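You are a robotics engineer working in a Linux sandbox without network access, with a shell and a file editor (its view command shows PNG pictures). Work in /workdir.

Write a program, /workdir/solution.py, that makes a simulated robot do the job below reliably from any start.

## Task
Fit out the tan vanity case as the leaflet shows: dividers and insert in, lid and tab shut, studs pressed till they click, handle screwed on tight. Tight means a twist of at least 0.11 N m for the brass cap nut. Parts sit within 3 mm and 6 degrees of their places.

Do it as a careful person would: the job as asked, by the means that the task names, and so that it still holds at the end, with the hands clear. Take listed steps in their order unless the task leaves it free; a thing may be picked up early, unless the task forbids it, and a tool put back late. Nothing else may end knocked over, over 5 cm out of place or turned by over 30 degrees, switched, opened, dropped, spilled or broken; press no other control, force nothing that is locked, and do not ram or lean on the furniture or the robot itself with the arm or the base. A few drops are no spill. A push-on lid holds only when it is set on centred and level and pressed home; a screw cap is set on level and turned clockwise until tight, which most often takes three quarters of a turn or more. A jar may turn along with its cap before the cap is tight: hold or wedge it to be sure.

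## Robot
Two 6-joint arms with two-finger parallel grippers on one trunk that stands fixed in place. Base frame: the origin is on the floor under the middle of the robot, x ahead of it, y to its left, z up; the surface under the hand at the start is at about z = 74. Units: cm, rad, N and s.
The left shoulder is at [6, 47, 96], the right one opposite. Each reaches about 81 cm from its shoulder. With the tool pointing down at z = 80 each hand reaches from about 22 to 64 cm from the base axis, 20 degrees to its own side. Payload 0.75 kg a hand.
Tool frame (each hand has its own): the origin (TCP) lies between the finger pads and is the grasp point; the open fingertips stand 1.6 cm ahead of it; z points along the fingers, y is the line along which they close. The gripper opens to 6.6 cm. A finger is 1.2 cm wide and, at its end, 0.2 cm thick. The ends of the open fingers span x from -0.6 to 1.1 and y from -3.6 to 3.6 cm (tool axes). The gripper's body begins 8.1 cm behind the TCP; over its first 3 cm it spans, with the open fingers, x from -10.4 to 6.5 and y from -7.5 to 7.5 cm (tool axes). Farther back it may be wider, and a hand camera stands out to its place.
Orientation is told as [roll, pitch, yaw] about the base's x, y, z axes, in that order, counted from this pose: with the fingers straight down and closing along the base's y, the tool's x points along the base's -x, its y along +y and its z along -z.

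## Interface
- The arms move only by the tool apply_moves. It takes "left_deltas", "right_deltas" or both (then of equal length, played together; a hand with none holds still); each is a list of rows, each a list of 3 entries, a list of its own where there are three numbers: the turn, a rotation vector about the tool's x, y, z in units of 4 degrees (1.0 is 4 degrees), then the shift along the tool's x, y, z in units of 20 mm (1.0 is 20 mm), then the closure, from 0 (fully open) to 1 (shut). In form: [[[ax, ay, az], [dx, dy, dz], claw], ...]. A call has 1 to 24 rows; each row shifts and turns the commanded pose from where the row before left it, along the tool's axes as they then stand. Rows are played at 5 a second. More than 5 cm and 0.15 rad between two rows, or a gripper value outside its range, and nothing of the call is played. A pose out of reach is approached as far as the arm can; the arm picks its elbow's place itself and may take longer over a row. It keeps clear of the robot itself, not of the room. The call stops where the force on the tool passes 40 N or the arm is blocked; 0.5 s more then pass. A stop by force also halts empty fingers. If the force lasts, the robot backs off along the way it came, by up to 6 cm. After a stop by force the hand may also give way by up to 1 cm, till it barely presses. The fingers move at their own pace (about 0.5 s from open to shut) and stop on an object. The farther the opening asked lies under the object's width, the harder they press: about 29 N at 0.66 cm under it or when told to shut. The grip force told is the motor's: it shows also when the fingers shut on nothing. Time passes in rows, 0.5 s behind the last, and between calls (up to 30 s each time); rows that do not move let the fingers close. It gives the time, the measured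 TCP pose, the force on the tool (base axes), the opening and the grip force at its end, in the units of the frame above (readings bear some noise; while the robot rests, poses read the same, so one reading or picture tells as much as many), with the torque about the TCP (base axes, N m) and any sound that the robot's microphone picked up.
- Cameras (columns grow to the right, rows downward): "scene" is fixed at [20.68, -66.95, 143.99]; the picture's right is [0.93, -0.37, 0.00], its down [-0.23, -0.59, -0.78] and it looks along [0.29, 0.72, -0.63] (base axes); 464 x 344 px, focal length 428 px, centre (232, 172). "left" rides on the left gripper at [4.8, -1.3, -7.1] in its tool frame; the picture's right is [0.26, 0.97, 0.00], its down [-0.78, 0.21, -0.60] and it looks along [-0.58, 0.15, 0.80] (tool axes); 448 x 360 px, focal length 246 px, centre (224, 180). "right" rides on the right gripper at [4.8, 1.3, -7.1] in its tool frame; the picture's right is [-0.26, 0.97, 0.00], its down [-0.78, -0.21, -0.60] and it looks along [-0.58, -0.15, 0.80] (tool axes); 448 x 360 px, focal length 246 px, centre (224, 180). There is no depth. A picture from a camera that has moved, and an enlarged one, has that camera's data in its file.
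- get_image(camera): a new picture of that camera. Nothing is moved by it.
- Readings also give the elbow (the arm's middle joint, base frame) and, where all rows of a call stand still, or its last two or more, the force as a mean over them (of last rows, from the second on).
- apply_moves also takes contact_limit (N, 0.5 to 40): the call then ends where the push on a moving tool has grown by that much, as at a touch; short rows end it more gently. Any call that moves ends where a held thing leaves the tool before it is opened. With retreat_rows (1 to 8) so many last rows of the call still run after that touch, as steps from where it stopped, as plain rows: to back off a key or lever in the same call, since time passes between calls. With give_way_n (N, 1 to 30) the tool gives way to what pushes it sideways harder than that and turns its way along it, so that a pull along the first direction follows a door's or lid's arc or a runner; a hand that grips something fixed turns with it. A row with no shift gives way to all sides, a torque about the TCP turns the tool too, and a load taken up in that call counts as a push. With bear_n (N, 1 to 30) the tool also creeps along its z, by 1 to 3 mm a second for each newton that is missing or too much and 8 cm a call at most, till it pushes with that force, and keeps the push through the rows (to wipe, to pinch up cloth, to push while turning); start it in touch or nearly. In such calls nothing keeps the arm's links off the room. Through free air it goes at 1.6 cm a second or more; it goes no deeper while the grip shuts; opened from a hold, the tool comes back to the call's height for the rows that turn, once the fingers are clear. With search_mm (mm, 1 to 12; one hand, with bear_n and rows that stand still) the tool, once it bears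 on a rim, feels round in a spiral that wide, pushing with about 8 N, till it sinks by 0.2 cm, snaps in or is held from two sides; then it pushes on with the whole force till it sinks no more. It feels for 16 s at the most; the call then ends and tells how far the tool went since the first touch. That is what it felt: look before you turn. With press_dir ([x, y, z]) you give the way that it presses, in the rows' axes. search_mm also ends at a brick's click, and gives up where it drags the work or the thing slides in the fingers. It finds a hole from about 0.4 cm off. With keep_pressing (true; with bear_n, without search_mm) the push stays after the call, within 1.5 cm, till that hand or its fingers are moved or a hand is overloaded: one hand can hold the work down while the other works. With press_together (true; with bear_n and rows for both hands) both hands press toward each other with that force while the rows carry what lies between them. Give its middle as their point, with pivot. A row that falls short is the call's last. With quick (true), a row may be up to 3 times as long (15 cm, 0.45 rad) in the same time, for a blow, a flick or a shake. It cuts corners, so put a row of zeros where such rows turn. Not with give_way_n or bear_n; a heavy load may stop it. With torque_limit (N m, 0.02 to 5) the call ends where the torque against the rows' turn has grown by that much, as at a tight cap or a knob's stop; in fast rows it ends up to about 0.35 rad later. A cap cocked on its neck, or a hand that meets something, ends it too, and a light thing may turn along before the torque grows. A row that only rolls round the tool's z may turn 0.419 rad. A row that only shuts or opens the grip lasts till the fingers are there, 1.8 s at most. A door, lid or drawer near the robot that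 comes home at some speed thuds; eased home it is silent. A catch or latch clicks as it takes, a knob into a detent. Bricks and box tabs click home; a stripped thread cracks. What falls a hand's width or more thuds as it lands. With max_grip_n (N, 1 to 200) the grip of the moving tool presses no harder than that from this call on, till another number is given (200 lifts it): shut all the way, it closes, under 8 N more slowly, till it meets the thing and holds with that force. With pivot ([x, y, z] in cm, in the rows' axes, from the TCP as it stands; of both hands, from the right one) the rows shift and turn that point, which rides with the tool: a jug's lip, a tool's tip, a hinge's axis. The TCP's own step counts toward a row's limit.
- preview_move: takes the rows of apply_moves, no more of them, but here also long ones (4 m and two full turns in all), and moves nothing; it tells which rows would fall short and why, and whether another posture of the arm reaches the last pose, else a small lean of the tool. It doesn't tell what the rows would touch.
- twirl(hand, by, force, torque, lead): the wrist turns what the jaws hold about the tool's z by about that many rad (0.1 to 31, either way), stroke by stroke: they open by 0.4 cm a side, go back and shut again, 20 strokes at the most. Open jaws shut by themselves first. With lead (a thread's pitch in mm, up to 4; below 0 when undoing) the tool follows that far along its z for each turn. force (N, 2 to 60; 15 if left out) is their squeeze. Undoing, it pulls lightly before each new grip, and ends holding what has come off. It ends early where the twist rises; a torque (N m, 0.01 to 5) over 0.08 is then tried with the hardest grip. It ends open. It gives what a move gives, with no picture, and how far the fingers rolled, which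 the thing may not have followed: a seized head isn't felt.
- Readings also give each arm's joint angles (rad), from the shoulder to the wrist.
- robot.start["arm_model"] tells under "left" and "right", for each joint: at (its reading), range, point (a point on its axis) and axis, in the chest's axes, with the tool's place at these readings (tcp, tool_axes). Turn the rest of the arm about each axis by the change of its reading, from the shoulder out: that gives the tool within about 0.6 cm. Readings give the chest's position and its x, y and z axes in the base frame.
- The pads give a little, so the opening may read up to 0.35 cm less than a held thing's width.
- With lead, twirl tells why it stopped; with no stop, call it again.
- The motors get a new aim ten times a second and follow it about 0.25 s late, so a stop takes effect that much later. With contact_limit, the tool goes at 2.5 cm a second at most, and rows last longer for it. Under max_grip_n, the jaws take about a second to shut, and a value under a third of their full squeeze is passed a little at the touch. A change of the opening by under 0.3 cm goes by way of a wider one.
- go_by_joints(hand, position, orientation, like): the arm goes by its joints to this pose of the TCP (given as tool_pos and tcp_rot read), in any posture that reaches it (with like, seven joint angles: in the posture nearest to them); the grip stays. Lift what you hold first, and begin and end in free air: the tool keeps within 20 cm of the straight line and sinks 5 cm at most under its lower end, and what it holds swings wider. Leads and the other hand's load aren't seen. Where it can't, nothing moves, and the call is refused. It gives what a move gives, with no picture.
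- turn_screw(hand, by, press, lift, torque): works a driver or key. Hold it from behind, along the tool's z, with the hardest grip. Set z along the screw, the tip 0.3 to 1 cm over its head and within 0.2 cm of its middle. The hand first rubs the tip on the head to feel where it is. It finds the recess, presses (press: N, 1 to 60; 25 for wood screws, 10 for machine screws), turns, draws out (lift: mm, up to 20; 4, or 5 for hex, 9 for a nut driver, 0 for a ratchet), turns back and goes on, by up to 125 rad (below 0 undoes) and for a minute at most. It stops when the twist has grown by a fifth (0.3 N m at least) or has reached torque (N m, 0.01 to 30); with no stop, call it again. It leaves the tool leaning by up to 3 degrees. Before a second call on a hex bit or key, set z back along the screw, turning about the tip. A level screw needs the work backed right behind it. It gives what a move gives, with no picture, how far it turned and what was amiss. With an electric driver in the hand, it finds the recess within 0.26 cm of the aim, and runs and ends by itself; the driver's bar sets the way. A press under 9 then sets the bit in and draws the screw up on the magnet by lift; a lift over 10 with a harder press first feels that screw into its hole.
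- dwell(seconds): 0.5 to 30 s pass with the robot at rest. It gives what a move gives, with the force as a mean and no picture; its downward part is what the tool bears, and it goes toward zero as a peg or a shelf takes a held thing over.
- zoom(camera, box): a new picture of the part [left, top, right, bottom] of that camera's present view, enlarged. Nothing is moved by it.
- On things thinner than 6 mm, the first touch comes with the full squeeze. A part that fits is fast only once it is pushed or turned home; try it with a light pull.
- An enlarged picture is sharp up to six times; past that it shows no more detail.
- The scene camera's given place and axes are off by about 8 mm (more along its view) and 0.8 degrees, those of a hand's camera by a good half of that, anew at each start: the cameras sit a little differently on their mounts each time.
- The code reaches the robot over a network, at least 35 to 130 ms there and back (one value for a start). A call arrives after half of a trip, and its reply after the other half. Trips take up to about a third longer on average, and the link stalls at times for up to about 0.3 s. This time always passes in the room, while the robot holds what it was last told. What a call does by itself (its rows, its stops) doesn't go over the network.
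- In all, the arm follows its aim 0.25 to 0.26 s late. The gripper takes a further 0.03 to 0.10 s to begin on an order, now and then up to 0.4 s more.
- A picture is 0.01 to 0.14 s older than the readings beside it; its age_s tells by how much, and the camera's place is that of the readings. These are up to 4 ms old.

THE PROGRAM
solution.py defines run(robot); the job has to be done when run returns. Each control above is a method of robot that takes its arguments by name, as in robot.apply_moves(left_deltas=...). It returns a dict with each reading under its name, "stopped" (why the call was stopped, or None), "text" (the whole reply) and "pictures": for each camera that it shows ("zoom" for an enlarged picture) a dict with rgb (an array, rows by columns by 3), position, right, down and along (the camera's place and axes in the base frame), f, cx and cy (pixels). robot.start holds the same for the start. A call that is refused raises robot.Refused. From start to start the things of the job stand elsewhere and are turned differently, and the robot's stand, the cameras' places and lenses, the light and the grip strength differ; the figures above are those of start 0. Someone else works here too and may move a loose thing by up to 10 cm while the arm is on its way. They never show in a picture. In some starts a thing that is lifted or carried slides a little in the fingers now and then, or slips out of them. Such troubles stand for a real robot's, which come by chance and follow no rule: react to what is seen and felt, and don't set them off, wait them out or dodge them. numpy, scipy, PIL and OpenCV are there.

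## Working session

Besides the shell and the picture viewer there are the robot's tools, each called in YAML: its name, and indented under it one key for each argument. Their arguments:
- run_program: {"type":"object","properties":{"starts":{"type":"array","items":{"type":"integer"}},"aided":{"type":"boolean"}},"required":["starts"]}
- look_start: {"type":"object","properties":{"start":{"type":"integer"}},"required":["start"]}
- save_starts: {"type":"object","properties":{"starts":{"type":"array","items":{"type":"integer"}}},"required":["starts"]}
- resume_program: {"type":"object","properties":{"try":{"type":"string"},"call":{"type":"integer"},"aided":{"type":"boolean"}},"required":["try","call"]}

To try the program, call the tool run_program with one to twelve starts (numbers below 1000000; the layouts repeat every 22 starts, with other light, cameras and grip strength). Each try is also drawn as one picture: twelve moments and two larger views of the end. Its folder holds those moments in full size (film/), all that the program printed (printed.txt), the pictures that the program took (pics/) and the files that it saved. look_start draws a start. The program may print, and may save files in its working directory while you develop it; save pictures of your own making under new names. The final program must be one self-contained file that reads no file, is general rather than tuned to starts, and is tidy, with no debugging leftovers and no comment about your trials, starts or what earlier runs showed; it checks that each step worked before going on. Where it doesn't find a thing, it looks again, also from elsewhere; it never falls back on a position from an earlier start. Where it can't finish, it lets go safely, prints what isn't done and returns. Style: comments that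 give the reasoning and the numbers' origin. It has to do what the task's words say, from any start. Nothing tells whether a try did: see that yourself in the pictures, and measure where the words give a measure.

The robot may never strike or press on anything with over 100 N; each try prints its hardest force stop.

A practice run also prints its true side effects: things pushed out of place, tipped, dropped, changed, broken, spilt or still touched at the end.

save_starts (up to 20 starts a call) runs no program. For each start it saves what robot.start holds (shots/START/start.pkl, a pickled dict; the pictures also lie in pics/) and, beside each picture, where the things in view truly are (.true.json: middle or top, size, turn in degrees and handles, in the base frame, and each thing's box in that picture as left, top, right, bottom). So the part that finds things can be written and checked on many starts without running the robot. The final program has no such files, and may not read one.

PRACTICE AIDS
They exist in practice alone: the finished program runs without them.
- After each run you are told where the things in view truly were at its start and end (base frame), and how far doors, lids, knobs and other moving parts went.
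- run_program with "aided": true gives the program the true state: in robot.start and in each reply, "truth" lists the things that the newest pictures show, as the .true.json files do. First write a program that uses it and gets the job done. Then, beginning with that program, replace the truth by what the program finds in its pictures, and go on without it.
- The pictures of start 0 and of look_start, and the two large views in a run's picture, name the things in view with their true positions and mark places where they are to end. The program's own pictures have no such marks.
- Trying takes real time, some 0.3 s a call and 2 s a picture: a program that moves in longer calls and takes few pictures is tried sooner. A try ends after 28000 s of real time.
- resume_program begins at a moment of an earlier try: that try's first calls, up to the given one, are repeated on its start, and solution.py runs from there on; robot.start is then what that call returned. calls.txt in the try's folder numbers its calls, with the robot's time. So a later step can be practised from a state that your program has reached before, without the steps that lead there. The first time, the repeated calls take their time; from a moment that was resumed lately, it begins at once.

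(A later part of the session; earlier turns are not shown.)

```bash
cd /workdir; cat src/60_bench.py src/65_sight.py
```

```text
# ---------------------------------------------------------------- the bench, and ways across it

def clutter(views, known, spots):
    """Two maps of the table in cells of 1 cm: how high things of unknown shape stand, and where it is bare."""
    def judge(flat, darkest):
        def blocked(colours, expected):
            smooth = cv2.GaussianBlur(colours, (0, 0), 1.2)
            like, bright = materials(smooth), smooth.mean(2)
            even = cv2.morphologyEx(bright, cv2.MORPH_GRADIENT, np.ones((3, 3))) < 0.14 * bright
            table = (like[..., GREY] > 0.3) & (bright > darkest) & (bright < 1.2) & even
            free = table | ndimage.binary_dilation((like[..., flat] > 0.3).any(2) | (expected != NOTHING), iterations=3)
            return cv2.morphologyEx(np.uint8(~free), cv2.MORPH_CLOSE, np.ones((9, 9))), np.ones_like(bright)
        return blocked

    def closed(values, size):
        return ndimage.grey_closing(values * 1.0, size)

    ground = np.c_[ROOM[:, :2], [TABLE + 0.5, TABLE + 1]]
    floor = Votes(views, known, ground, 1.0, judge([BRASS], 0.55))
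    bare = floor.share[..., 0] < 0.55
    wood = votes_for(SEAT, views, known, ground, 1.0).share[..., 0] > 0.5
    wood = closed(ndimage.binary_opening(wood, np.ones((2, 2))), 5)
    # Space is free where pictures look through it at the table, at wood, at brass or at a known thing.
    blocked = Votes(views, known, ROOM + 1.5 * UP, 1.0, judge([WOOD, BRASS], 0)).share
    height = closed(np.cumprod(blocked > 0.72, 2).sum(2), 5)
    # Grey things show only by their outlines or by tracked spots, so whatever leaves a trace counts as
    # 5 cm high. The table's front edge and the shadows round known things don't.
    on_table = np.maximum.accumulate(bare.mean(1) > 0.5).cumsum()[:, None] > 1
    crowded = (norm(spots[:, None] - spots) < 4).sum(1) > 2
    spots = spots[crowded & (np.min([thing.distance(spots) for thing in known], 0) > 2.5)]
    tops = np.zeros_like(height)
    cells = np.clip(np.rint(spots[:, :2] - ROOM[0, :2]).astype(int), 0, np.array(tops.shape) - 1)
    np.maximum.at(tops, tuple(cells.T), spots[:, 2] - TABLE)
    apart = np.min([thing.distance(floor.places + np.outer([0, 8, 16], UP)).min(2) for thing in known], 0) > 2.5
    trace = ((blocked[..., 0] > 0.5) | ~bare | (tops > 2.5)) & apart & on_table
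    trace = closed(trace > ndimage.maximum_filter(wood, 5), 5)
    # Broad things hide the space above them. The spots tracked on them tell how high they really are.
    tops = np.maximum.accumulate(ndimage.maximum_filter(tops * trace, (3, 21)))
    height = np.clip(height, np.maximum(tops, 5), np.maximum(tops + 3, 9))
    return np.maximum(height * trace, wood) * on_table, on_table & (trace + wood == 0)


# The hand in the fingertips' frame: the rail that the fingers run on, the camera, the bracket opposite
# it and the motor, after the sizes that the task gives.
HAND = thinned(Shape([block((-2.3, 1.7), (-7.5, 7.5), (-11.6, -9.4), DARK),
                      block((1.7, 6.3), (-3.2, 3.2), (-12, -8.7), DARK),
                      block((-11.8, -2.3), (-2.8, 2.8), (-15.6, -11.1), DARK),
                      block((-3.5, 3.5), (-3.5, 3.5), (-24, -11.6), DARK)]).edges[:, 0], 90)
FINGER_SKIN = np.vstack([FINGER[:4], thinned(FINGERS[0].edges[:, 0], 26)])
SAFE = 2.5                            # clearance that is ample for a move at speed
LIFT = np.array([0, -1, 0, 0, 1, 0])  # raises the hand by about 5 cm for 0.1 rad, and keeps its tilt


def hand_skin(opening):
    finger = FINGER_SKIN + [0, opening / 2, 0]
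    return np.vstack([finger, finger * [1, -1, 1], HAND])


def from_robot(points):
    """Distances from the robot's own deck and the arms' footings. Their sizes are those by which preview_move keeps
    the hand off them, and a cm more, since the calibration may shift the whole scene by that much."""
    x, y, z = np.moveaxis(points, -1, 0)
    return np.minimum(np.maximum(x - 17.5, z - 84), np.maximum(np.hypot(x - 6, abs(y) - 47) - 9, z - 112))


class Bench:
    """The known things on the table, and a field of distances from the table and all else."""

    def __init__(self):
        self.things, self.heights, self.field, self.bare = [], None, None, None

    def chart(self, views, spots):
        self.heights, bare = clutter(views, self.things, spots)
        solid = np.arange(-2.5, 40) < self.heights[..., None]
        self.field = (ndimage.distance_transform_edt(~solid) - ndimage.distance_transform_edt(solid)) + solid - 0.5
        self.bare = ndimage.distance_transform_edt(np.pad(bare, 1))[1:-1, 1:-1] - 0.5

    def others(self, *things):
        return [thing for thing in self.things if thing not in things]

    def height(self, points):
        return ndimage.map_coordinates(self.heights, np.moveaxis(points[..., :2] - ROOM[0, :2], -1, 0), order=0)

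    def bareness(self, points):
        """How far the table under each point is bare all round."""
        return ndimage.map_coordinates(self.bare, np.moveaxis(points[..., :2] - ROOM[0, :2], -1, 0), order=1)

    def distance(self, points, things):
        cells = np.moveaxis(points - [*ROOM[0, :2], TABLE - 2.5], -1, 0)
        out = np.minimum(ndimage.map_coordinates(self.field, cells, order=1, mode="nearest"), from_robot(points)).clip(max=3)
        for thing in things:
            near = points[..., 2] < thing.middle[2] + thing.shape.radius + 3
            out[near] = np.minimum(out[near], thing.distance(points[near]))
        return out

    def clearances(self, arm, q, opening, things):
        """For each posture, the distances of points on the hand and forearm, and what each should have."""
        skin = hand_skin(opening)
        elbow, wrist = [moved(arm.base, joint) for joint in arm.chain(q + arm.flex(q))[:2]]
        forearm = np.linspace(wrist, elbow, 10, axis=1) - 4.5 * UP
        distances = self.distance(np.concatenate([moved(arm.tip(q), skin), forearm], 1), things)
        # The fingertips are placed to a millimetre and may brush the table; the rest is known more roughly.
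        return distances, np.r_[np.interp(-skin[:, 2], [0, 3, 9], [0.1, 0.6, 1.0]), np.ones(10)]

    def effort(self, arm, T, opening, things):
        """How awkward each of a stack of fingertip poses is: 0 when easy, inf when impossible."""
        q = arm.solve(T)
        cost = strain(q)
        able = np.isfinite(cost)
        if able.any():
            distances, wanted = self.clearances(arm, q[able], opening, things)
            room = ((distances + 0.3) / (wanted + 0.3)).min(1)
            cost[able] += np.where(room > 0.35, 4 * np.maximum(1.4 - room, 0) ** 2, np.inf)
        return cost

    def route(self, arm, goal):
        """A joint path to a goal: straight if that is clear, else rising at the start and sinking at the end.
        Where neither does, as beside the open lid, branches grow at random from both ends till two can be joined."""
        things, chance = self.others(arm.load), np.random.default_rng(0)

        def gaps(path):
            least = self.clearances(arm, path, max(arm.gap, arm.opening), things)[0].min(1)
            if arm.load:
                carried = moved(arm.tip(path) @ arm.hold, arm.load.shape.skin)
                least = np.minimum(least, self.distance(carried, things).min(1))
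            return least

        def length(a, b):             # roughly in cm
            return norm((b - a) * [45, 45, 30, 20, 20, 8])

        def price(a, b):
            clear = gaps(densify(np.array([a, b]), 0.025))
            return length(a, b) * np.mean(1 + 3 * np.maximum(SAFE - clear, 0) ** 2) if clear.min() > floor else np.inf

        floor = min(0.8, gaps(np.array([arm.q, goal])).min() - 0.15)
        trees = [[(0, [arm.q])], [(0, [goal])]]         # each branch is its price and its postures
        for scatter in (0, 0.5, 1, 1, 1.5, 2):
            for tree, rise in itertools.product(trees, (0.06, 0.13, 0.22, 0.33, 0.46) + (0, 0.1, 0.3) * 8 * (scatter > 0)):
                cost, way = tree[chance.integers(len(tree)) if scatter else 0]
                stop = way[-1] + rise * LIFT + scatter * chance.normal(0, [0.1, 0.05, 0.15, 0, 0.1, 0.3])
                stop = np.clip(stop, *(arm.limits + [0.03, -0.03]).T)
                cost += price(way[-1], stop) if stop[2] > 0.5 else np.inf
                tree += [(cost, way + [stop])] * int(cost < np.inf)
            pairs = [(a + b + length(out[-1], back[-1]), a + b, out, back) for a, out in trees[0] for b, back in trees[1]]
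            pairs = [pairs[k] for k in chance.permutation(len(pairs))[:60]]
            best, lowest = None, np.inf
            for least, cost, out, back in sorted(pairs, key=lambda pair: pair[0]):
                if least < lowest and (cost := cost + price(out[-1], back[-1])) < lowest:
                    best, lowest = out + back[::-1], cost
            if best:
                return densify(np.array(best), 0.025)
        raise Setback("no clear way for the %s arm" % arm.name)

    def go(self, arm, T):
        goal = arm.solve(T)
        if np.isnan(goal).any():
            raise Setback("out of the %s arm's reach" % arm.name)
        arm.follow(self.route(arm, goal), 2.5 if arm.load else 3.5)

    def inspect(self, arm, thing, count=2, width=None):
        """Views of a thing from different sides. They show width cm, or else the thing with a margin."""
        width = width or 2 * thing.shape.radius + 9
        if not arm.load:
            arm.opening = WIDEST
        heading, slant, far = [a.ravel() for a in np.meshgrid(np.arange(0, 360, 24) * DEG,
                                                              np.array([18, 32, 46, 58]) * DEG, [1, 1.3, 1.7])]
        # The thing is sighted 20 degrees off the fingers' line, where they leave the picture free.
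        aim = (inv(arm.fingers) @ arm.mount)[:3, 3] + np.outer(far * np.clip(width, 16, 27), ry(-20 * DEG) @ UP)
        T = pose(rz(heading) @ ry(20 * DEG - slant) @ DOWN, thing.middle) @ pose(p=-aim)
        q, things = arm.solve(T), self.others(arm.load)
        cost = strain(q) / 3 + 1.5 * far + 2 * abs(slant - 0.65)
        points, sights = moved(thing.T, thing.shape.skin[:24]), np.zeros((len(T), 3))
        for k in np.flatnonzero(np.isfinite(cost)):
            camera = arm.tcp(q[k]) @ arm.mount
            rays, local = points - camera[:3, 3], moved(inv(camera), points)
            carried = [Thing(arm.load.shape, T[k] @ arm.hold)] if arm.load else []
            hand = fingers_at(T[k], arm.gap if arm.load else WIDEST) + carried
            seen = cast(camera[:3, 3], unit(rays), self.others(thing, arm.load) + hand)[0] > norm(rays) - 0.5
            seen &= (abs(local[:, :2]) < local[:, 2:] * [0.88, 0.7]).all(1)       # the picture's half sizes over f
            seen &= from_robot(np.linspace(points, camera[:3, 3], 20)).min(0) > 0.3
            room = min([self.clearances(arm, q[k:k + 1], WIDEST, things)[0].min()]
                       + [self.distance(moved(load.T, load.shape.skin), things).min() for load in carried])
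            cost[k] += 6 * (1 - seen.mean()) if room > 2 and seen.any() else np.inf
            sights[k] = unit(rays.mean(0))
        views = []
        while len(views) < count and np.isfinite(cost.min()):
            k = np.nanargmin(cost + 0.3 * abs(q - arm.q).max(1))
            self.go(arm, T[k])
            views.append(snap(arm, thing.middle, width))
            cost += 12 * np.maximum(sights @ sights[k] - 0.55, 0)
        if not views:
            raise Setback("the %s hand can't get a view there" % arm.name)
        return views


def strain(q):
    """The cost of postures with the elbow or the wrist nearly straight, or a joint near the end of its use."""
    excess = np.stack([(0.95 - q[..., 2]) / 0.3, (abs(q[..., 3]) - 1.25) / 0.2, (0.5 - q[..., 4]) / 0.25,
                       (abs(q[..., 5]) - 2.6) / 0.25])
    return np.nan_to_num((np.maximum(excess, 0) ** 2).sum(0), nan=np.inf)


# ---------------------------------------------------------------- keeping track of things

# Where the left hand takes its first pictures: x, y, heading, pitch and roll. They cover its half of the
# table from all sides and work every joint, which the calibration needs. The right hand mirrors them.
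TOUR = [(30, 30, -20, 0, 0), (28, 38, 20, 10, 0), (40, 45, -30, 15, 10), (48, 42, -100, 10, 0), (50, 32, -140, 15, 0),
        (50, 20, -90, 5, 20), (47, 15, -160, 0, 0), (40, 15, -120, 10, 0), (36, 22, -70, 20, -15), (22, 25, -30, 10, 0),
        (22, 10, 0, 10, -10), (30, 8, -50, 0, 0), (44, 14, -20, 10, -25), (40, 0, 80, 10, -20), (30, -2, 50, 0, -10),
        (25, 0, 20, 15, 0), (34, 18, 60, 15, 0), (30, 40, 0, 0, 0)]
ALOFT = TABLE + 28                    # fingertips this high clear the open lid's tab by 5 cm
LOW_ROOM = np.c_[ROOM[:, :2], [TABLE - 1, TABLE + 7]]
SEEN = 0.35                           # a thing that is there shows over half of its edges, a wrong guess a fifth
STILL = [0.3, 0.3, 0.08, 0.003, 0.003, 0.03]        # spread of a thing that stands on the table


def tour_stops(arm):
    s = np.sign(arm.shoulder[1])
    x, y, heading, pitch, roll = np.transpose(TOUR)
    R = rz(s * heading * DEG) @ ry(pitch * DEG) @ rx(s * roll * DEG) @ DOWN
    stops = arm.solve(pose(R, np.c_[x, s * y, np.full(len(x), ALOFT)]))
    return stops[~np.isnan(stops[:, 0])]


def kind_of(thing):
    return next((divider for divider, stood in STOOD.items() if thing.shape is stood), thing.shape)


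class Watcher:
    """Finds the things of the job and keeps track of them."""

    def __init__(self, robot):
        self.arms = self.left, self.right = Arm(robot, "left"), Arm(robot, "right")
        self.bench, self.case, self.spots = Bench(), None, None
        self.fitted = {}              # the parts that are in place, with their poses in the case
        self.placed = None            # a part and its seat, from when it is let go there till it is found to sit
        self.foreign = []             # brassy things that a close look showed not to be of the kit
        self.failed_grips = []        # fingertip poses at which the fingers did not get hold
        self.missed = {}              # for each kind of part, where one was last lost from sight

    def use(self, arm):
        """Only one arm works at a time; the other waits where its tour ends."""
        idle = self.right if arm is self.left else self.left
        rest = tour_stops(idle)[-1]
        if abs(idle.q - rest).max() > 0.15:
            idle.follow(self.bench.route(idle, rest))
        return arm

    def tour(self):
        """Pictures of the whole table, from above all that stands on it."""
        views = []
        for arm in self.arms:
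            rise = max(ALOFT - arm.tip()[2, 3], 0) / arm.reach(arm.q)
            arm.follow(np.array([arm.q + rise * LIFT, tour_stops(arm)[-1]]))
        for arm in self.arms[::-1]:
            arm.opening = arm.opening if arm.load else WIDEST
            for q in tour_stops(arm):
                arm.follow(q[None])
                views.append(snap(arm))
        return views

    def survey(self):
        views = self.tour()
        for arm in self.arms:
            arm.white = table_colour([view for view in views if view.arm is arm])
        self.spots = calibrate(self.arms, views)
        self.take_stock(views)

    def take_stock(self, views):
        things = self.bench.things = []
        for shape in (OPEN, INSERT, HANDLE, STOOD[LONG], STOOD[SHORT]):
            things += filter(None, [find([shape], views, things, ROOM if shape is OPEN else LOW_ROOM)])
        if not things or things[0].shape is not OPEN:
            raise Setback("the case was not found")
        self.case = things[0]
        self.level(views)
        self.bench.chart(views, self.spots)
        self.count_brass(views, LOW_ROOM)
        self.level(views)
        self.bench.chart(views, self.spots)

    def level(self, views):
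        """Pictures alone can't tell the height and tilt of the whole scene. What stands upright on the
        table, on the stand's 6 mm base or on the 1 cm board does; the arms' footings are set by that."""
        sure = [thing for thing in self.bench.things if thing.quality > SEEN and tilt_of(thing.T) < 0.1] + [self.case]
        feet = np.array([moved(thing.T, [thing.shape.corners.min(0) * UP])[0] for thing in sure]) - TABLE * UP
        middle, plane = feet.mean(0) * [1, 1, 0] + TABLE * UP, np.zeros(3)
        A = np.c_[np.ones(len(feet)), feet[:, 1] - middle[1], middle[0] - feet[:, 0]]
        brass, quality = np.transpose([(thing.shape in BRASSES, thing.quality) for thing in sure])
        # A foot is found to half a mm, and the calibration leaves the scene tilted by about 4 mrad.
        miss, weight, firmness = feet[:, 2], 1 - brass, np.diag([0.01, 150, 150])
        for leeway in np.geomspace(0.5, 0.1, 8):
            plane += np.linalg.solve(A.T @ (A * weight[:, None]) + firmness, A.T @ (weight * miss) - firmness @ plane)
            miss = feet[:, 2] - A @ plane
            miss -= brass * (miss > 0.5)
            weight = (quality / 0.6 / (1 + (miss / leeway) ** 2)) ** 2
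        note("level", plane * [1, 1e3, 1e3], miss)
        fix = shift(*middle) @ twist(-np.r_[0, 0, plane, 0]) @ shift(*-middle)
        self.spots = moved(fix, self.spots)
        for arm in self.arms:
            arm.base = fix @ arm.base
        for view in views:
            view.camera = fix @ view.camera
        for thing in self.bench.things:
            thing.T = fix @ thing.T
        self.put_case(self.case.T)

    def loose(self, *kinds):
        return [thing for thing in self.bench.others(*self.fitted, *self.foreign) if kind_of(thing) in kinds]

    def may_lie_at(self, spot):
        """A loose part rests on something. What is brassy on the case, other than on top of its shut lid, is
        one of the case's own fittings."""
        x, y, z = moved(inv(self.case.T), [spot])[0]
        if abs(x) < 9 and abs(y) < 5.5 or z > 3 and self.case.distance(spot[None]) < 2:
            return LID_TOP < z < LID_TOP + 5 and self.case.shape is not OPEN
        return min([z - 1] + [thing.distance(spot[None])[0] for thing in self.bench.things]) < 1.8

    def count_brass(self, views, box):
        """List anew the loose brass parts within a box."""
        old = [part for part in self.loose(*BRASSES)
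               if inside(part.middle, box) and best_views(views, part.middle, self.bench.others(part))]
        things, tried = self.bench.others(*old), []
        self.bench.things = things
        for _ in range(2):            # of two parts that touch, the second shows once the first is known
            for spot in [*filter(self.may_lie_at, brass_spots(views, things, box))][:16] + [p.middle for p in old]:
                if all(norm(spot - other) > 1.2 for other in tried) and all(t.distance(spot[None]) > 0.2 for t in things):
                    tried.append(spot)
                    rivals = [part for part in old if norm(part.middle - spot) < 1.2 and part not in things]
                    part = identify(spot, best_views(views, spot, things), things, rivals)
                    part.troubles = max([0] + [rival.troubles for rival in rivals])
                    # Within tall clutter it may be a picture on a leaflet, so it must fit better.
                    least = 0.3 if self.bench.height(spot[None]) < 6 else 0.55
                    if part.quality > least and all(thing.distance(part.middle[None]) > 0.2 for thing in things):
                        things.append(part)

    def put_case(self, T):
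        """Note where the case is. It stands level, and takes along what is fitted."""
        self.case.T = pose(rz(yaw_of(T)), [*T[:2, 3], np.clip(T[2, 3], TABLE - 0.2, TABLE + 0.2)])
        for part, seat in self.fitted.items():
            part.T = self.case.T @ seat

    def case_shows(self, views, spread=STILL, reach=0.6):
        """Correct the case's pose by some views, unless it is not where it was."""
        before = self.case.T
        quality = fit(self.case, views, self.bench.things, spread, reach)
        note("case", round(quality, 2), gap_between(before, self.case.T) * [10, 10, 10, 57, 57, 57], self.case)
        self.put_case(self.case.T if quality > SEEN else before)
        return quality > SEEN

    def glimpse(self, thing, count=2, width=None):
        """Views of a thing, or none if no arm gets any. The left arm, which does the fitting, takes them unless the
        thing is beyond its easy reach."""
        spans = [norm((thing.middle - arm.shoulder)[:2]) for arm in self.arms]
        for arm in [self.left] if self.left.load else self.arms[::1 if spans[0] < max(62, spans[1]) else -1]:
            try:
                return self.bench.inspect(self.use(arm), thing, count, width)
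            except Setback as setback:
                print("looking: %s" % setback)
        return []

    def look_round(self, place):
        """Views and a box in which to search for something that is gone from a place."""
        place = np.r_[place[:2], TABLE + 2]
        if self.case.distance(place[None]) < 1:         # the case would hide that point
            place[2] = TABLE + LID_TOP
        return self.glimpse(Thing(INSERT, shift(*place)), 4, 60), np.c_[around(place, 22)[:, :2], ROOM[:, 2]]

    def find_case(self):
        """Measure where the case is. If it is gone, search nearby and then all over."""
        looks = [lambda: self.look_round(self.case.middle)] + [lambda: (self.tour(), ROOM)] * (not self.left.load)
        while not self.case_shows(self.bench.inspect(self.use(self.left), self.case)):
            if not looks:
                raise Setback("the case was not found again")
            views, box = looks.pop(0)()
            found = find([self.case.shape], views, self.bench.others(self.case, *self.fitted), box)
            if found:
                # Once shut it looks much the same from behind, but a shove doesn't turn it right round.
                behind = self.case.shape is not OPEN and found.T[:2, 0] @ self.case.T[:2, 0] < 0
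                self.put_case(found.T @ pose(rz(np.pi * behind)))

    def confirm(self, part):
        """Look closely at a loose part. Returns it as it is now, or None if no such part is there."""
        kind, place, others = kind_of(part), part.middle, self.bench.others(part)
        part.troubles += 1            # counts against it if it has to be looked at again
        views, trusted = self.glimpse(part), part.quality > 0.45
        lean = 0.03 if tilt_of(part.T) < 0.1 else 0.15
        part.quality = fit(part, views, others, [0.3, 0.3, 0.2, lean, lean, 0.05], 0.6)
        note("confirm", round(part.quality, 2), part)
        if kind in (STUD, NUT) or kind is COLLAR and (part.quality < 0.58 or lean > 0.1):
            self.count_brass(views, around(place, 3.0))
            there = sorted((other for other in self.loose(*BRASSES) if norm(other.middle - place) < 3),
                           key=lambda other: norm(other.middle - place))
            note("there", [round(other.quality, 2) for other in there], *there)
            # From so near, a part of the kit shows 0.6 of its edges or more; other brass things match up to 0.4.
            self.foreign += [other for other in there if other.quality < 0.46 and norm(other.middle - place) < 1.2]
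            part = next((other for other in there if other.shape is kind and other.quality >= 0.46), None)
        elif part.quality < SEEN:
            self.bench.things, part = others, None
        if part is None and trusted:
            self.missed[kind] = place
        return part

    def search(self, kind, views, box):
        box = np.minimum(box, [999, 999, TABLE + 15])
        if kind in BRASSES:
            return self.count_brass(views, box)
        things = self.bench.things = self.bench.others(*self.loose(kind))
        tilts = (0, np.pi / 2) + (np.pi,) * (kind is HANDLE) + (None,)
        things += filter(None, [find([kind, STOOD[kind]] if kind in STOOD else [kind], views, things, box, tilts)])

    def lose(self, part, place):
        """Note that a part is no longer where it was believed to be, but somewhere near a place."""
        self.bench.things, self.missed[kind_of(part)] = self.bench.others(part), place

    def seek_missed(self):
        """Look round for whatever has been lost from sight, so that nothing is set down on it."""
        for kind in list(self.missed):
            self.search(kind, *self.look_round(self.missed.pop(kind)))

    def locate(self, kind):
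        """A loose part of a kind, freshly measured."""
        def merit(part):
            # One that strayed onto the case is in the way. One that has given trouble waits, as does one that
            # seems to lie on its side: other brass things pass for that most easily.
            astray = part.middle[2] > TABLE + 4 and self.case.distance(part.middle[None])[0] < 2.5
            return (min(part.quality, 0.55) - 0.002 * norm(part.middle - self.left.shoulder) + 0.5 * astray
                    - 0.1 * part.troubles - 0.15 * (0.3 < tilt_of(part.T) < 2.8))

        toured = False
        for _ in range(12):
            self.seek_missed()
            if self.loose(kind):
                part = self.confirm(max(self.loose(kind), key=merit))
                if part:
                    return part
            elif toured:
                break
            else:
                self.search(kind, self.tour(), ROOM)
                toured = True
        self.foreign = []             # one of them may have been misjudged
        raise Setback("no loose %s was found" % NAMES[kind])
```

```bash
cd /workdir; cat src/80_job.py
```

```text
# ---------------------------------------------------------------- the job

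FLOOR, RIBS = 0.5, 4.7                # heights in the case: of its floor, and of the tops of the grooves' ribs
SEATS = {LONG: FLOOR, SHORT: FLOOR, INSERT: FLOOR + 4.4, STUD: LID_TOP - 0.6, COLLAR: LID_TOP,
         HANDLE: LID_TOP + 0.7, NUT: LID_TOP + 1.1}
# Dividers are let go once their grooves guide them, before the hand meets the lid or the other divider.
RELEASES = {LONG: RIBS - 0.9, SHORT: FLOOR + 0.9, INSERT: SEATS[INSERT]}
# A pin or post finds its hole from about 1 mm off. After two misses the next tries are made that far aside.
PROBES = [(0, 0), (0, 0)] + [(0.11 * np.cos(a), 0.11 * np.sin(a)) for a in np.array([0, 180, 90, 270]) * DEG]
THREAD, PITCH = 12 * np.pi, 0.1 / (2 * np.pi)       # a nut reaches its seat after six turns of 1 mm
# Twists in N m. A nut that runs free reads 0.02, and readings scatter by as much again, so TIGHT makes sure of the
# 0.11 asked for. FIRM is aimed at; not far beyond it the fingers slip.
TIGHT, FIRM = 0.15, 0.2


class Job(CaseHandler):
    """The leaflet's steps."""

    def look_down(self):
        """Views past the held part, by which its hold is measured."""
        arm = self.left
        views = [snap(arm)]
        if arm.load.shape in BRASSES:
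            views.append(snap(arm, moved(arm.tip(), [(0.5, 0, 0.5)])[0], 7))
        self.check_hold(arm, views[-1])
        return views

    def hover(self, seats, height, aside=0.0):
        """Bring the held part over the easiest of its seats in the case. With the hand standing aside,
        the camera sees past the part. Measures part and case, and returns that seat."""
        arm, part = self.left, self.left.load
        for _ in range(2):
            low = self.case.T @ seats @ inv(arm.hold)
            high = shift(z=height) @ low @ shift(-aside)
            cost = sum(self.bench.effort(arm, T, arm.gap + 1, self.bench.others(part)) for T in (low, high))
            cost += 0.2 * np.nan_to_num(abs(arm.solve(high) - arm.q).max(1))
            if np.isinf(cost.min()):
                self.put_aside(arm)
                raise Setback("the %s can't be brought to its place as it was held" % NAMES[part.shape])
            self.bench.go(arm, high[cost.argmin()])
            seat, views = seats[cost.argmin()], self.look_down()
            # The insert fills the whole picture; for it, the last look at the case must do.
            if part.shape is INSERT or self.case_shows(views, [0.15, 0.15, 0.04, 0.002, 0.002, 0.008], 0.4):
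                return turned_to(seat, (inv(self.case.T) @ part.T)[:3, 1]) if part.shape in BRASSES else seat
            self.find_case()
        raise Setback("the case doesn't show where it should")

    def held_height(self):
        """How high in the case the held part's underside is."""
        return (inv(self.case.T) @ self.left.tip() @ self.left.hold)[2, 3]

    def work_down(self, stops, wiggle=0.0, most_lag=0.4):
        """Lead the held part through poses in the case, swaying by wiggle so that it slips off an edge.
        Each mm that it lags behind costs 1.5 N, so that is checked every four rows. Tells whether it arrived."""
        arm = self.left
        stops = [arm.tip() @ arm.hold] + [self.case.T @ stop for stop in stops]
        T = np.vstack([between(a, b, 0.06 if wiggle else 0.25)[1:] for a, b in zip(stops, stops[1:])])
        phase = np.arange(len(T) - 1)
        T[:-1] = T[:-1] @ pose(rz(wiggle / 12 * np.sin(0.8 * phase)),
                               wiggle * np.c_[np.cos(1.3 * phase) / 2, np.sin(1.3 * phase), 0 * phase])
        path = arm.solve(T @ inv(arm.hold))
        if np.isnan(path).any():
            raise Setback("out of the left arm's reach")
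        for piece in np.array_split(path, -(-len(path) // 4)):
            arm.play(arm.aims_along(piece, 0.3, fine=True))
            lag = (arm.tip() - arm.tip(piece[-1]))[2, 3]
            if lag > 0.55:
                arm.press(0, 2)
                break
        note("worked", lag, gap_between(stops[-1], arm.tip() @ arm.hold) * [10, 10, 10, 57, 57, 57], arm.reply["left_force"])
        return lag < most_lag

    def ease_down(self, stop, most_lag=0.4):
        """Lower the held part to a pose in the case. Where it catches, lift it free and come again, swaying."""
        if self.work_down([stop], 0, most_lag):
            return True
        self.left.glide(shift(z=0.4) @ self.left.tip())
        return self.work_down([stop], 0.25, most_lag)

    def offset(self, part, seat):
        """Look how a part sits: how far its middle is from where it belongs, and how far it is turned."""
        views = self.bench.inspect(self.use(self.left), part, 2, 24 if part.shape.radius > 2 else 14)
        if not self.case_shows(views):
            relative = inv(self.case.T) @ part.T
            self.find_case()
            part.T = self.case.T @ relative
            views = self.bench.inspect(self.left, part, 2, 20)
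        trials = [Thing(part.shape, T) for T in between(self.case.T @ seat, part.T, 0.8)]
        # Of the insert only the roll stands out from the lining, and that hardly tells whether one end is up.
        # But lying on the dividers, it can't have one end up without standing proud in the middle.
        seesaw = 0.004 if part.shape is INSERT else 0.04
        for trial in trials:
            trial.quality = fit(trial, views, self.bench.others(part), [0.15, 0.15, 0.4, 0.04, seesaw, 0.02], 0.5)
        best = max(trials, key=lambda trial: trial.quality + 0.05 * (trial is trials[0]))
        part.T, part.quality = best.T, best.quality
        error = inv(self.case.T @ seat) @ part.T
        way = moved(error, [part.shape.middle])[0] - part.shape.middle
        note("sits", np.array([t.quality for t in trials]), way * 10, tilt_of(error) / DEG, part)
        if part.quality < 0.27:       # under SEEN, as seated brass mirrors the leather round it
            self.lose(part, self.case.middle)
            self.placed = None
            raise Setback("the %s is not in its place" % NAMES[part.shape])
        return way, tilt_of(error)

    def push_home(self, place, force):
        """Press with shut fingertips on a place in the case."""
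        arm = self.left
        ways = pose(rx(np.array([0, 8, 15]) * DEG), place)[:, None, None] @ PLUMB
        T = self.easiest(shift(z=0.5) @ ways.reshape(-1, 1, 4, 4), 0, self.bench.others(*self.loose(*NAMES)) + [self.case])[0]
        arm.opening = 0
        self.bench.go(arm, T @ shift(z=-HOVER - max(RIM - place[2], 0)))
        arm.glide(T, 0.8)
        arm.settle(T, 0.06)
        arm.glide(shift(z=-0.8) @ T, 0.3)
        arm.press(force)
        note("pushed", moved(inv(self.case.T), [arm.tip()[:3, 3]]) - place)
        arm.glide(T @ shift(z=-HOVER - max(RIM - place[2], 0)), 1.0)

    def place(self, seat):
        """Note that the held part is at its seat, and no longer goes with the hand."""
        arm = self.left
        self.placed, arm.load.T, arm.load = (arm.load, seat), arm.tip() @ arm.hold, None

    def accept(self, force=0):
        """Make sure that the part just placed sits right. One that stands proud is pressed home, and so is a stud
        that has not been heard to snap in, or has popped out again."""
        part, seat = self.placed
        for attempt in range(4):
            way, lean = self.offset(part, seat)
            fast = part.shape is not STUD or self.left.heard.rfind("snap") > self.left.heard.rfind("pop") or attempt == 3
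            if norm(way * [1, 1, 1.4]) < 0.28 and lean < 5 * DEG and fast:      # the task allows 3 mm and 6 degrees
                self.fitted[part], self.placed = seat, None
                return self.put_case(self.case.T)
            if not force or attempt == 3 or norm(way[:2]) > 0.35 or lean > 12 * DEG:
                self.placed = None
                raise Setback("the %s doesn't sit in its place" % NAMES[part.shape])
            top = [1.0 * (part.shape is LONG), 0, part.shape.corners[:, 2].max()]
            self.push_home(moved(inv(self.case.T) @ part.T, [top])[0], force + 3 * attempt)

    def sunk_below(self, height):
        """Look whether all the held part's underside is lower than a height in the case."""
        self.look_down()
        part = self.left.load
        underside = part.shape.corners[part.shape.corners[:, 2] < 0.01]
        return moved(inv(self.case.T) @ part.T, underside)[:, 2].max() < height

    def lower_inside(self, kind):
        """Lower a divider or the insert into the case. It has only a millimetre or two to spare, so it goes in
        askew: one end dips in well clear of the wall and is laid against it, and then the other end can't catch."""
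        arm = self.left
        # Holding the long divider, the hand's rail would meet the open lid, so it leans away from it.
        lowest = pose(rx(4 * DEG * (kind is LONG)), RELEASES[kind] * UP)
        seats = lowest @ pose(rz(np.pi / 2 * (kind is SHORT))) @ likenesses(kind)
        if not arm.load:
            self.fetch(kind, seats, 45 * DEG)
        low = self.hover(seats, RIM + 1.8 - RELEASES[kind])
        seat = shift(z=RIM - RELEASES[kind]) @ low
        side = np.array([1.0, 1.0 * (kind is INSERT), 0])             # the end or corner that leads, in the part
        side *= np.sign((seat[:3, :3] @ side)[1] - 1e-6) * -1         # toward the front: the hand tips from the lid
        tipped = seat @ pose(turn(0.5 * np.cross(UP, side / kind.corners.max(0))))
        dip = 0.5 * abs(side).sum()
        side[1] *= 1.4                # across the case, the insert's place in the fingers is known less well
        start = self.case.T @ shift(z=dip + 0.4) @ tipped @ shift(*-0.25 * side) @ inv(arm.hold)
        arm.glide(start)
        arm.settle(start, 0.08)
        entry = [shift(z=dip - 0.6) @ tipped @ shift(*aside * side) for aside in (-0.25, 0.2)]
        going = self.work_down(entry + [shift(z=-0.7) @ seat @ shift(*0.16 * side), shift(z=-1.3) @ seat])
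        going = self.sunk_below(RIM - 0.4) and going
        # The hand steadies itself just over the ribs, where a divider must find its grooves. If one end catches
        # there, the divider turns in the fingers at about 2 N, so even a small lag counts.
        for height, most_lag in [(RIBS + 0.4, 0.4), (RIBS - 0.6, 0.22)] * (kind in STOOD) + [(RELEASES[kind], 0.4)]:
            stop = shift(z=height - RIM) @ seat
            going = going and self.ease_down(stop, most_lag)
            if going and height > RIBS:
                arm.settle(self.case.T @ stop @ inv(arm.hold), 0.08, 3)
        if not self.sunk_below(RIM - 0.7 if kind is INSERT else RIBS - 0.5):
            arm.glide(shift(z=RIM + 2.5 - self.held_height()) @ arm.tip())
            raise Setback("the %s caught on the way in" % NAMES[kind])
        self.place(shift(z=SEATS[kind]) @ inv(lowest) @ low)
        self.let_go(arm)

    def fit_inside(self, kind, again):
        if not self.placed:
            if again:
                if self.left.load and kind is INSERT:   # it blocks the camera's view
                    self.put_aside(self.left)
                self.find_case()
                if not self.left.load:
                    self.bring_case(12)
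            self.lower_inside(kind)
        self.accept(8)

    def mate(self, at, entry, sure):
        """Start the held part on a post or in a hole, whose mouth it meets at the height entry. It has
        found it if it sinks by sure. Sliding about would drag the case along, so the hand pecks.
        Returns the part's seat."""
        arm, kind = self.left, self.left.load.shape
        for probe in PROBES:
            seat = self.hover(shift(*at, entry) @ likenesses(kind), 1.5, 1.2 * (kind is not HANDLE))
            if kind is STUD and inv(arm.hold)[2, 3] < sure + 0.15:     # the fingertips would meet the lid first
                break
            T = shift(*probe) @ self.case.T @ seat @ inv(arm.hold)
            arm.play(arm.aims_along(arm.line(shift(z=0.5) @ T, shift(z=1.2) @ T), 0.5, fine=True))
            arm.heard = ""
            arm.dip(T, sure + 0.47)
            note("peck", self.held_height() - entry, gap_between(T, arm.tip()) * [10, 10, 10, 57, 57, 57], arm.reply["left_force"])
            if "snap" in arm.heard or self.held_height() < entry - sure:
                return pose(seat[:3, :3], (*at, SEATS[kind]))
            arm.glide(shift(z=1.5) @ T)
        self.put_aside(arm)           # to be taken afresh
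        raise Setback("the %s did not find its place" % NAMES[kind])

    def fit_stud(self, at, again):
        arm = self.left
        if not self.placed:
            if not arm.load:
                self.fetch(STUD, shift(*at, LID_TOP) @ likenesses(STUD), 50 * DEG)
            seat = self.mate(at, LID_TOP, 0.28)
            for force in (8, 15):
                if "snap" not in arm.heard:
                    arm.press(force)
                    note("press", force, self.held_height() - SEATS[STUD], arm.reply["left_force"])
            self.place(seat)
            self.let_go(arm)
        self.accept(18)

    def fit_on_posts(self, kind, at, again):
        """Slip a collar over a post, or the handle over both."""
        if not self.placed:
            if not self.left.load:
                self.fetch(kind, shift(*at, SEATS[kind] + 0.5) @ likenesses(kind))
            seat = self.mate(at, POST_TOP, 0.3)
            self.ease_down(shift(z=0.1) @ seat)
            self.place(seat)
            self.let_go(self.left)
        self.accept()

    def nut_grip(self, axis, heading):
        """Where the fingertips hold a nut on its post: near its foot, and with the last joint's axis through it."""
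        height = SEATS[NUT] + 0.5 + PITCH * max(THREAD - self.wound, 0)
        return pose(rz(heading) @ DOWN, moved(self.case.T, [(*axis, height)])[0]) @ shift(0.3)

    def regrip_nut(self, axis, q6):
        """Open, turn the last joint back to q6 and take the nut again."""
        arm = self.left
        arm.press(0, 1)
        arm.grip(2.6)
        arm.spin(q6 - arm.q[5], 0.41)
        arm.settle(self.nut_grip(axis, yaw_of(arm.tip() @ pose(DOWN))), 0.07, 4)
        if not 1.48 < arm.grip(0) < 1.95:
            raise Setback("the fingers missed the cap nut")

    def tighten(self):
        """Turn the nut on in small steps till it resists firmly, and tell the greatest mean of three readings of
        its twist. The case would turn along at about 0.17 N m, so the hand bears down on it."""
        arm, twists = self.left, [0, 0]
        arm.press(8)
        while len(twists) < 10 and np.mean(twists[-3:]) < FIRM:
            arm.spin(-0.07, 0.08)
            twists.append(arm.reply["left_torque"] @ -arm.command[:3, 2])
        note("twists", 8, np.array(twists[2:]), arm.gap, arm.reply["left_force"])
        return np.convolve(twists, np.ones(3) / 3).max()

    def screw_down(self, at):
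        """Run the held nut down its post, stroke by stroke, and tighten it. Lowering the last joint's angle turns
        it clockwise."""
        arm, twists = self.left, []
        for _ in range(22):
            if self.wound < THREAD - 0.4:
                before = arm.q[5]
                arm.spin(-np.clip(THREAD + 0.1 - self.wound, 0.1, max(before + 2.75, 0.1)), 0.4, torque_limit=0.08)
                self.wound += before - arm.q[5]
                note("stroke", self.wound, arm.gap, arm.reply["left_torque"], moved(inv(self.case.T), [arm.tip()[:3, 3]]))
            elif (felt := self.tighten()) < TIGHT / 2:
                self.wound -= 1       # it still runs free, so it has not followed all the turns
            else:
                twists.append(felt)
                if felt > FIRM or len(twists) > 2 and max(twists) > TIGHT:
                    return
                if len(twists) > 3:
                    break
            self.regrip_nut(at, 2.75 if self.wound < THREAD - 0.4 else max(arm.q[5], -1.5))
        raise Setback("the cap nut did not get tight")

    def fit_nut(self, at, again):
        arm = self.left
        if self.placed:
            way, lean = self.offset(*self.placed)
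            if norm(way[:2]) > 0.3 or lean > 10 * DEG:
                self.placed = None
                raise Setback("the cap nut is not on its post")
            T = self.easiest(inv(self.case.T) @ self.nut_grip(at, np.arange(6.0))[:, None], 2.6, [self.case])[0]
            arm.opening = 2.6
            self.bench.go(arm, T @ shift(z=-HOVER))
            arm.glide(T)
            self.regrip_nut(at, 2.75)
        else:
            if not arm.load:
                self.fetch(NUT, shift(*at, POST_TOP) @ likenesses(NUT), 1 * DEG)
            self.place(self.mate(at, POST_TOP, 0.15))
            self.wound = 0
        try:
            self.screw_down(at)
        finally:
            self.let_go(arm)
        self.accept()

    def recover(self):
        """After a setback, free any hand that holds nothing, or nothing that it can go on with."""
        for arm in self.arms:
            part = arm.load
            if part is self.case:
                self.release_case()
            elif part and arm.gap < GRIPS[part.shape][0] - (0.28 if part.shape in STOOD else 0.5):
                self.lose(part, arm.tip()[:3, 3])
                arm.load = None
            elif not part and self.bench.distance(arm.tip()[None, :3, 3], self.bench.things) < 1.5:
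                self.let_go(arm)
        for arm in self.arms:         # the left hand can go on with a part, unless it has it by the wrong sides
            if arm.load and (arm is self.right or abs(arm.hold[1, 2]) > 0.2):
                self.put_aside(arm)

    def empty_hands(self):
        """Leave whatever a hand holds on the table, and take both hands clear."""
        self.recover()
        for arm in self.arms:
            if arm.load:
                self.put_aside(arm)
        for arm in self.arms:
            self.use(arm)

    def steps(self):
        yield "the survey", lambda again: self.survey()
        yield "standing the case within reach", lambda again: self.bring_case(4 if again else 1)
        for kind in (LONG, SHORT, INSERT):
            yield "the " + NAMES[kind], partial(self.fit_inside, kind)
        yield "the lid", self.shut_lid
        yield "the tab", self.shut_tab
        for number, at in enumerate(HOLES, 1):
            yield "stud %d" % number, partial(self.fit_stud, at)
        for number, at in enumerate(POSTS, 1):
            yield "collar %d" % number, partial(self.fit_on_posts, COLLAR, at)
        yield "the handle", partial(self.fit_on_posts, HANDLE, (0, 0))
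        for number, at in enumerate(POSTS, 1):
            yield "cap nut %d" % number, partial(self.fit_nut, at)

    def attempt(self, name, step, tries=7):
        for number in range(tries):
            try:
                if number:
                    self.recover()
                step(again=number > 0)
                return True
            except Setback as setback:
                print("%s: %s" % (name, setback))
        return False


def run(robot):
    job = Job(robot)
    steps = list(job.steps())
    while steps and job.attempt(*steps[0]):
        del steps[0]
    job.attempt("clearing the hands", lambda again: job.empty_hands())
    print("Not done: " + ", ".join(name for name, _ in steps) if steps else "The case is fitted out.")
```

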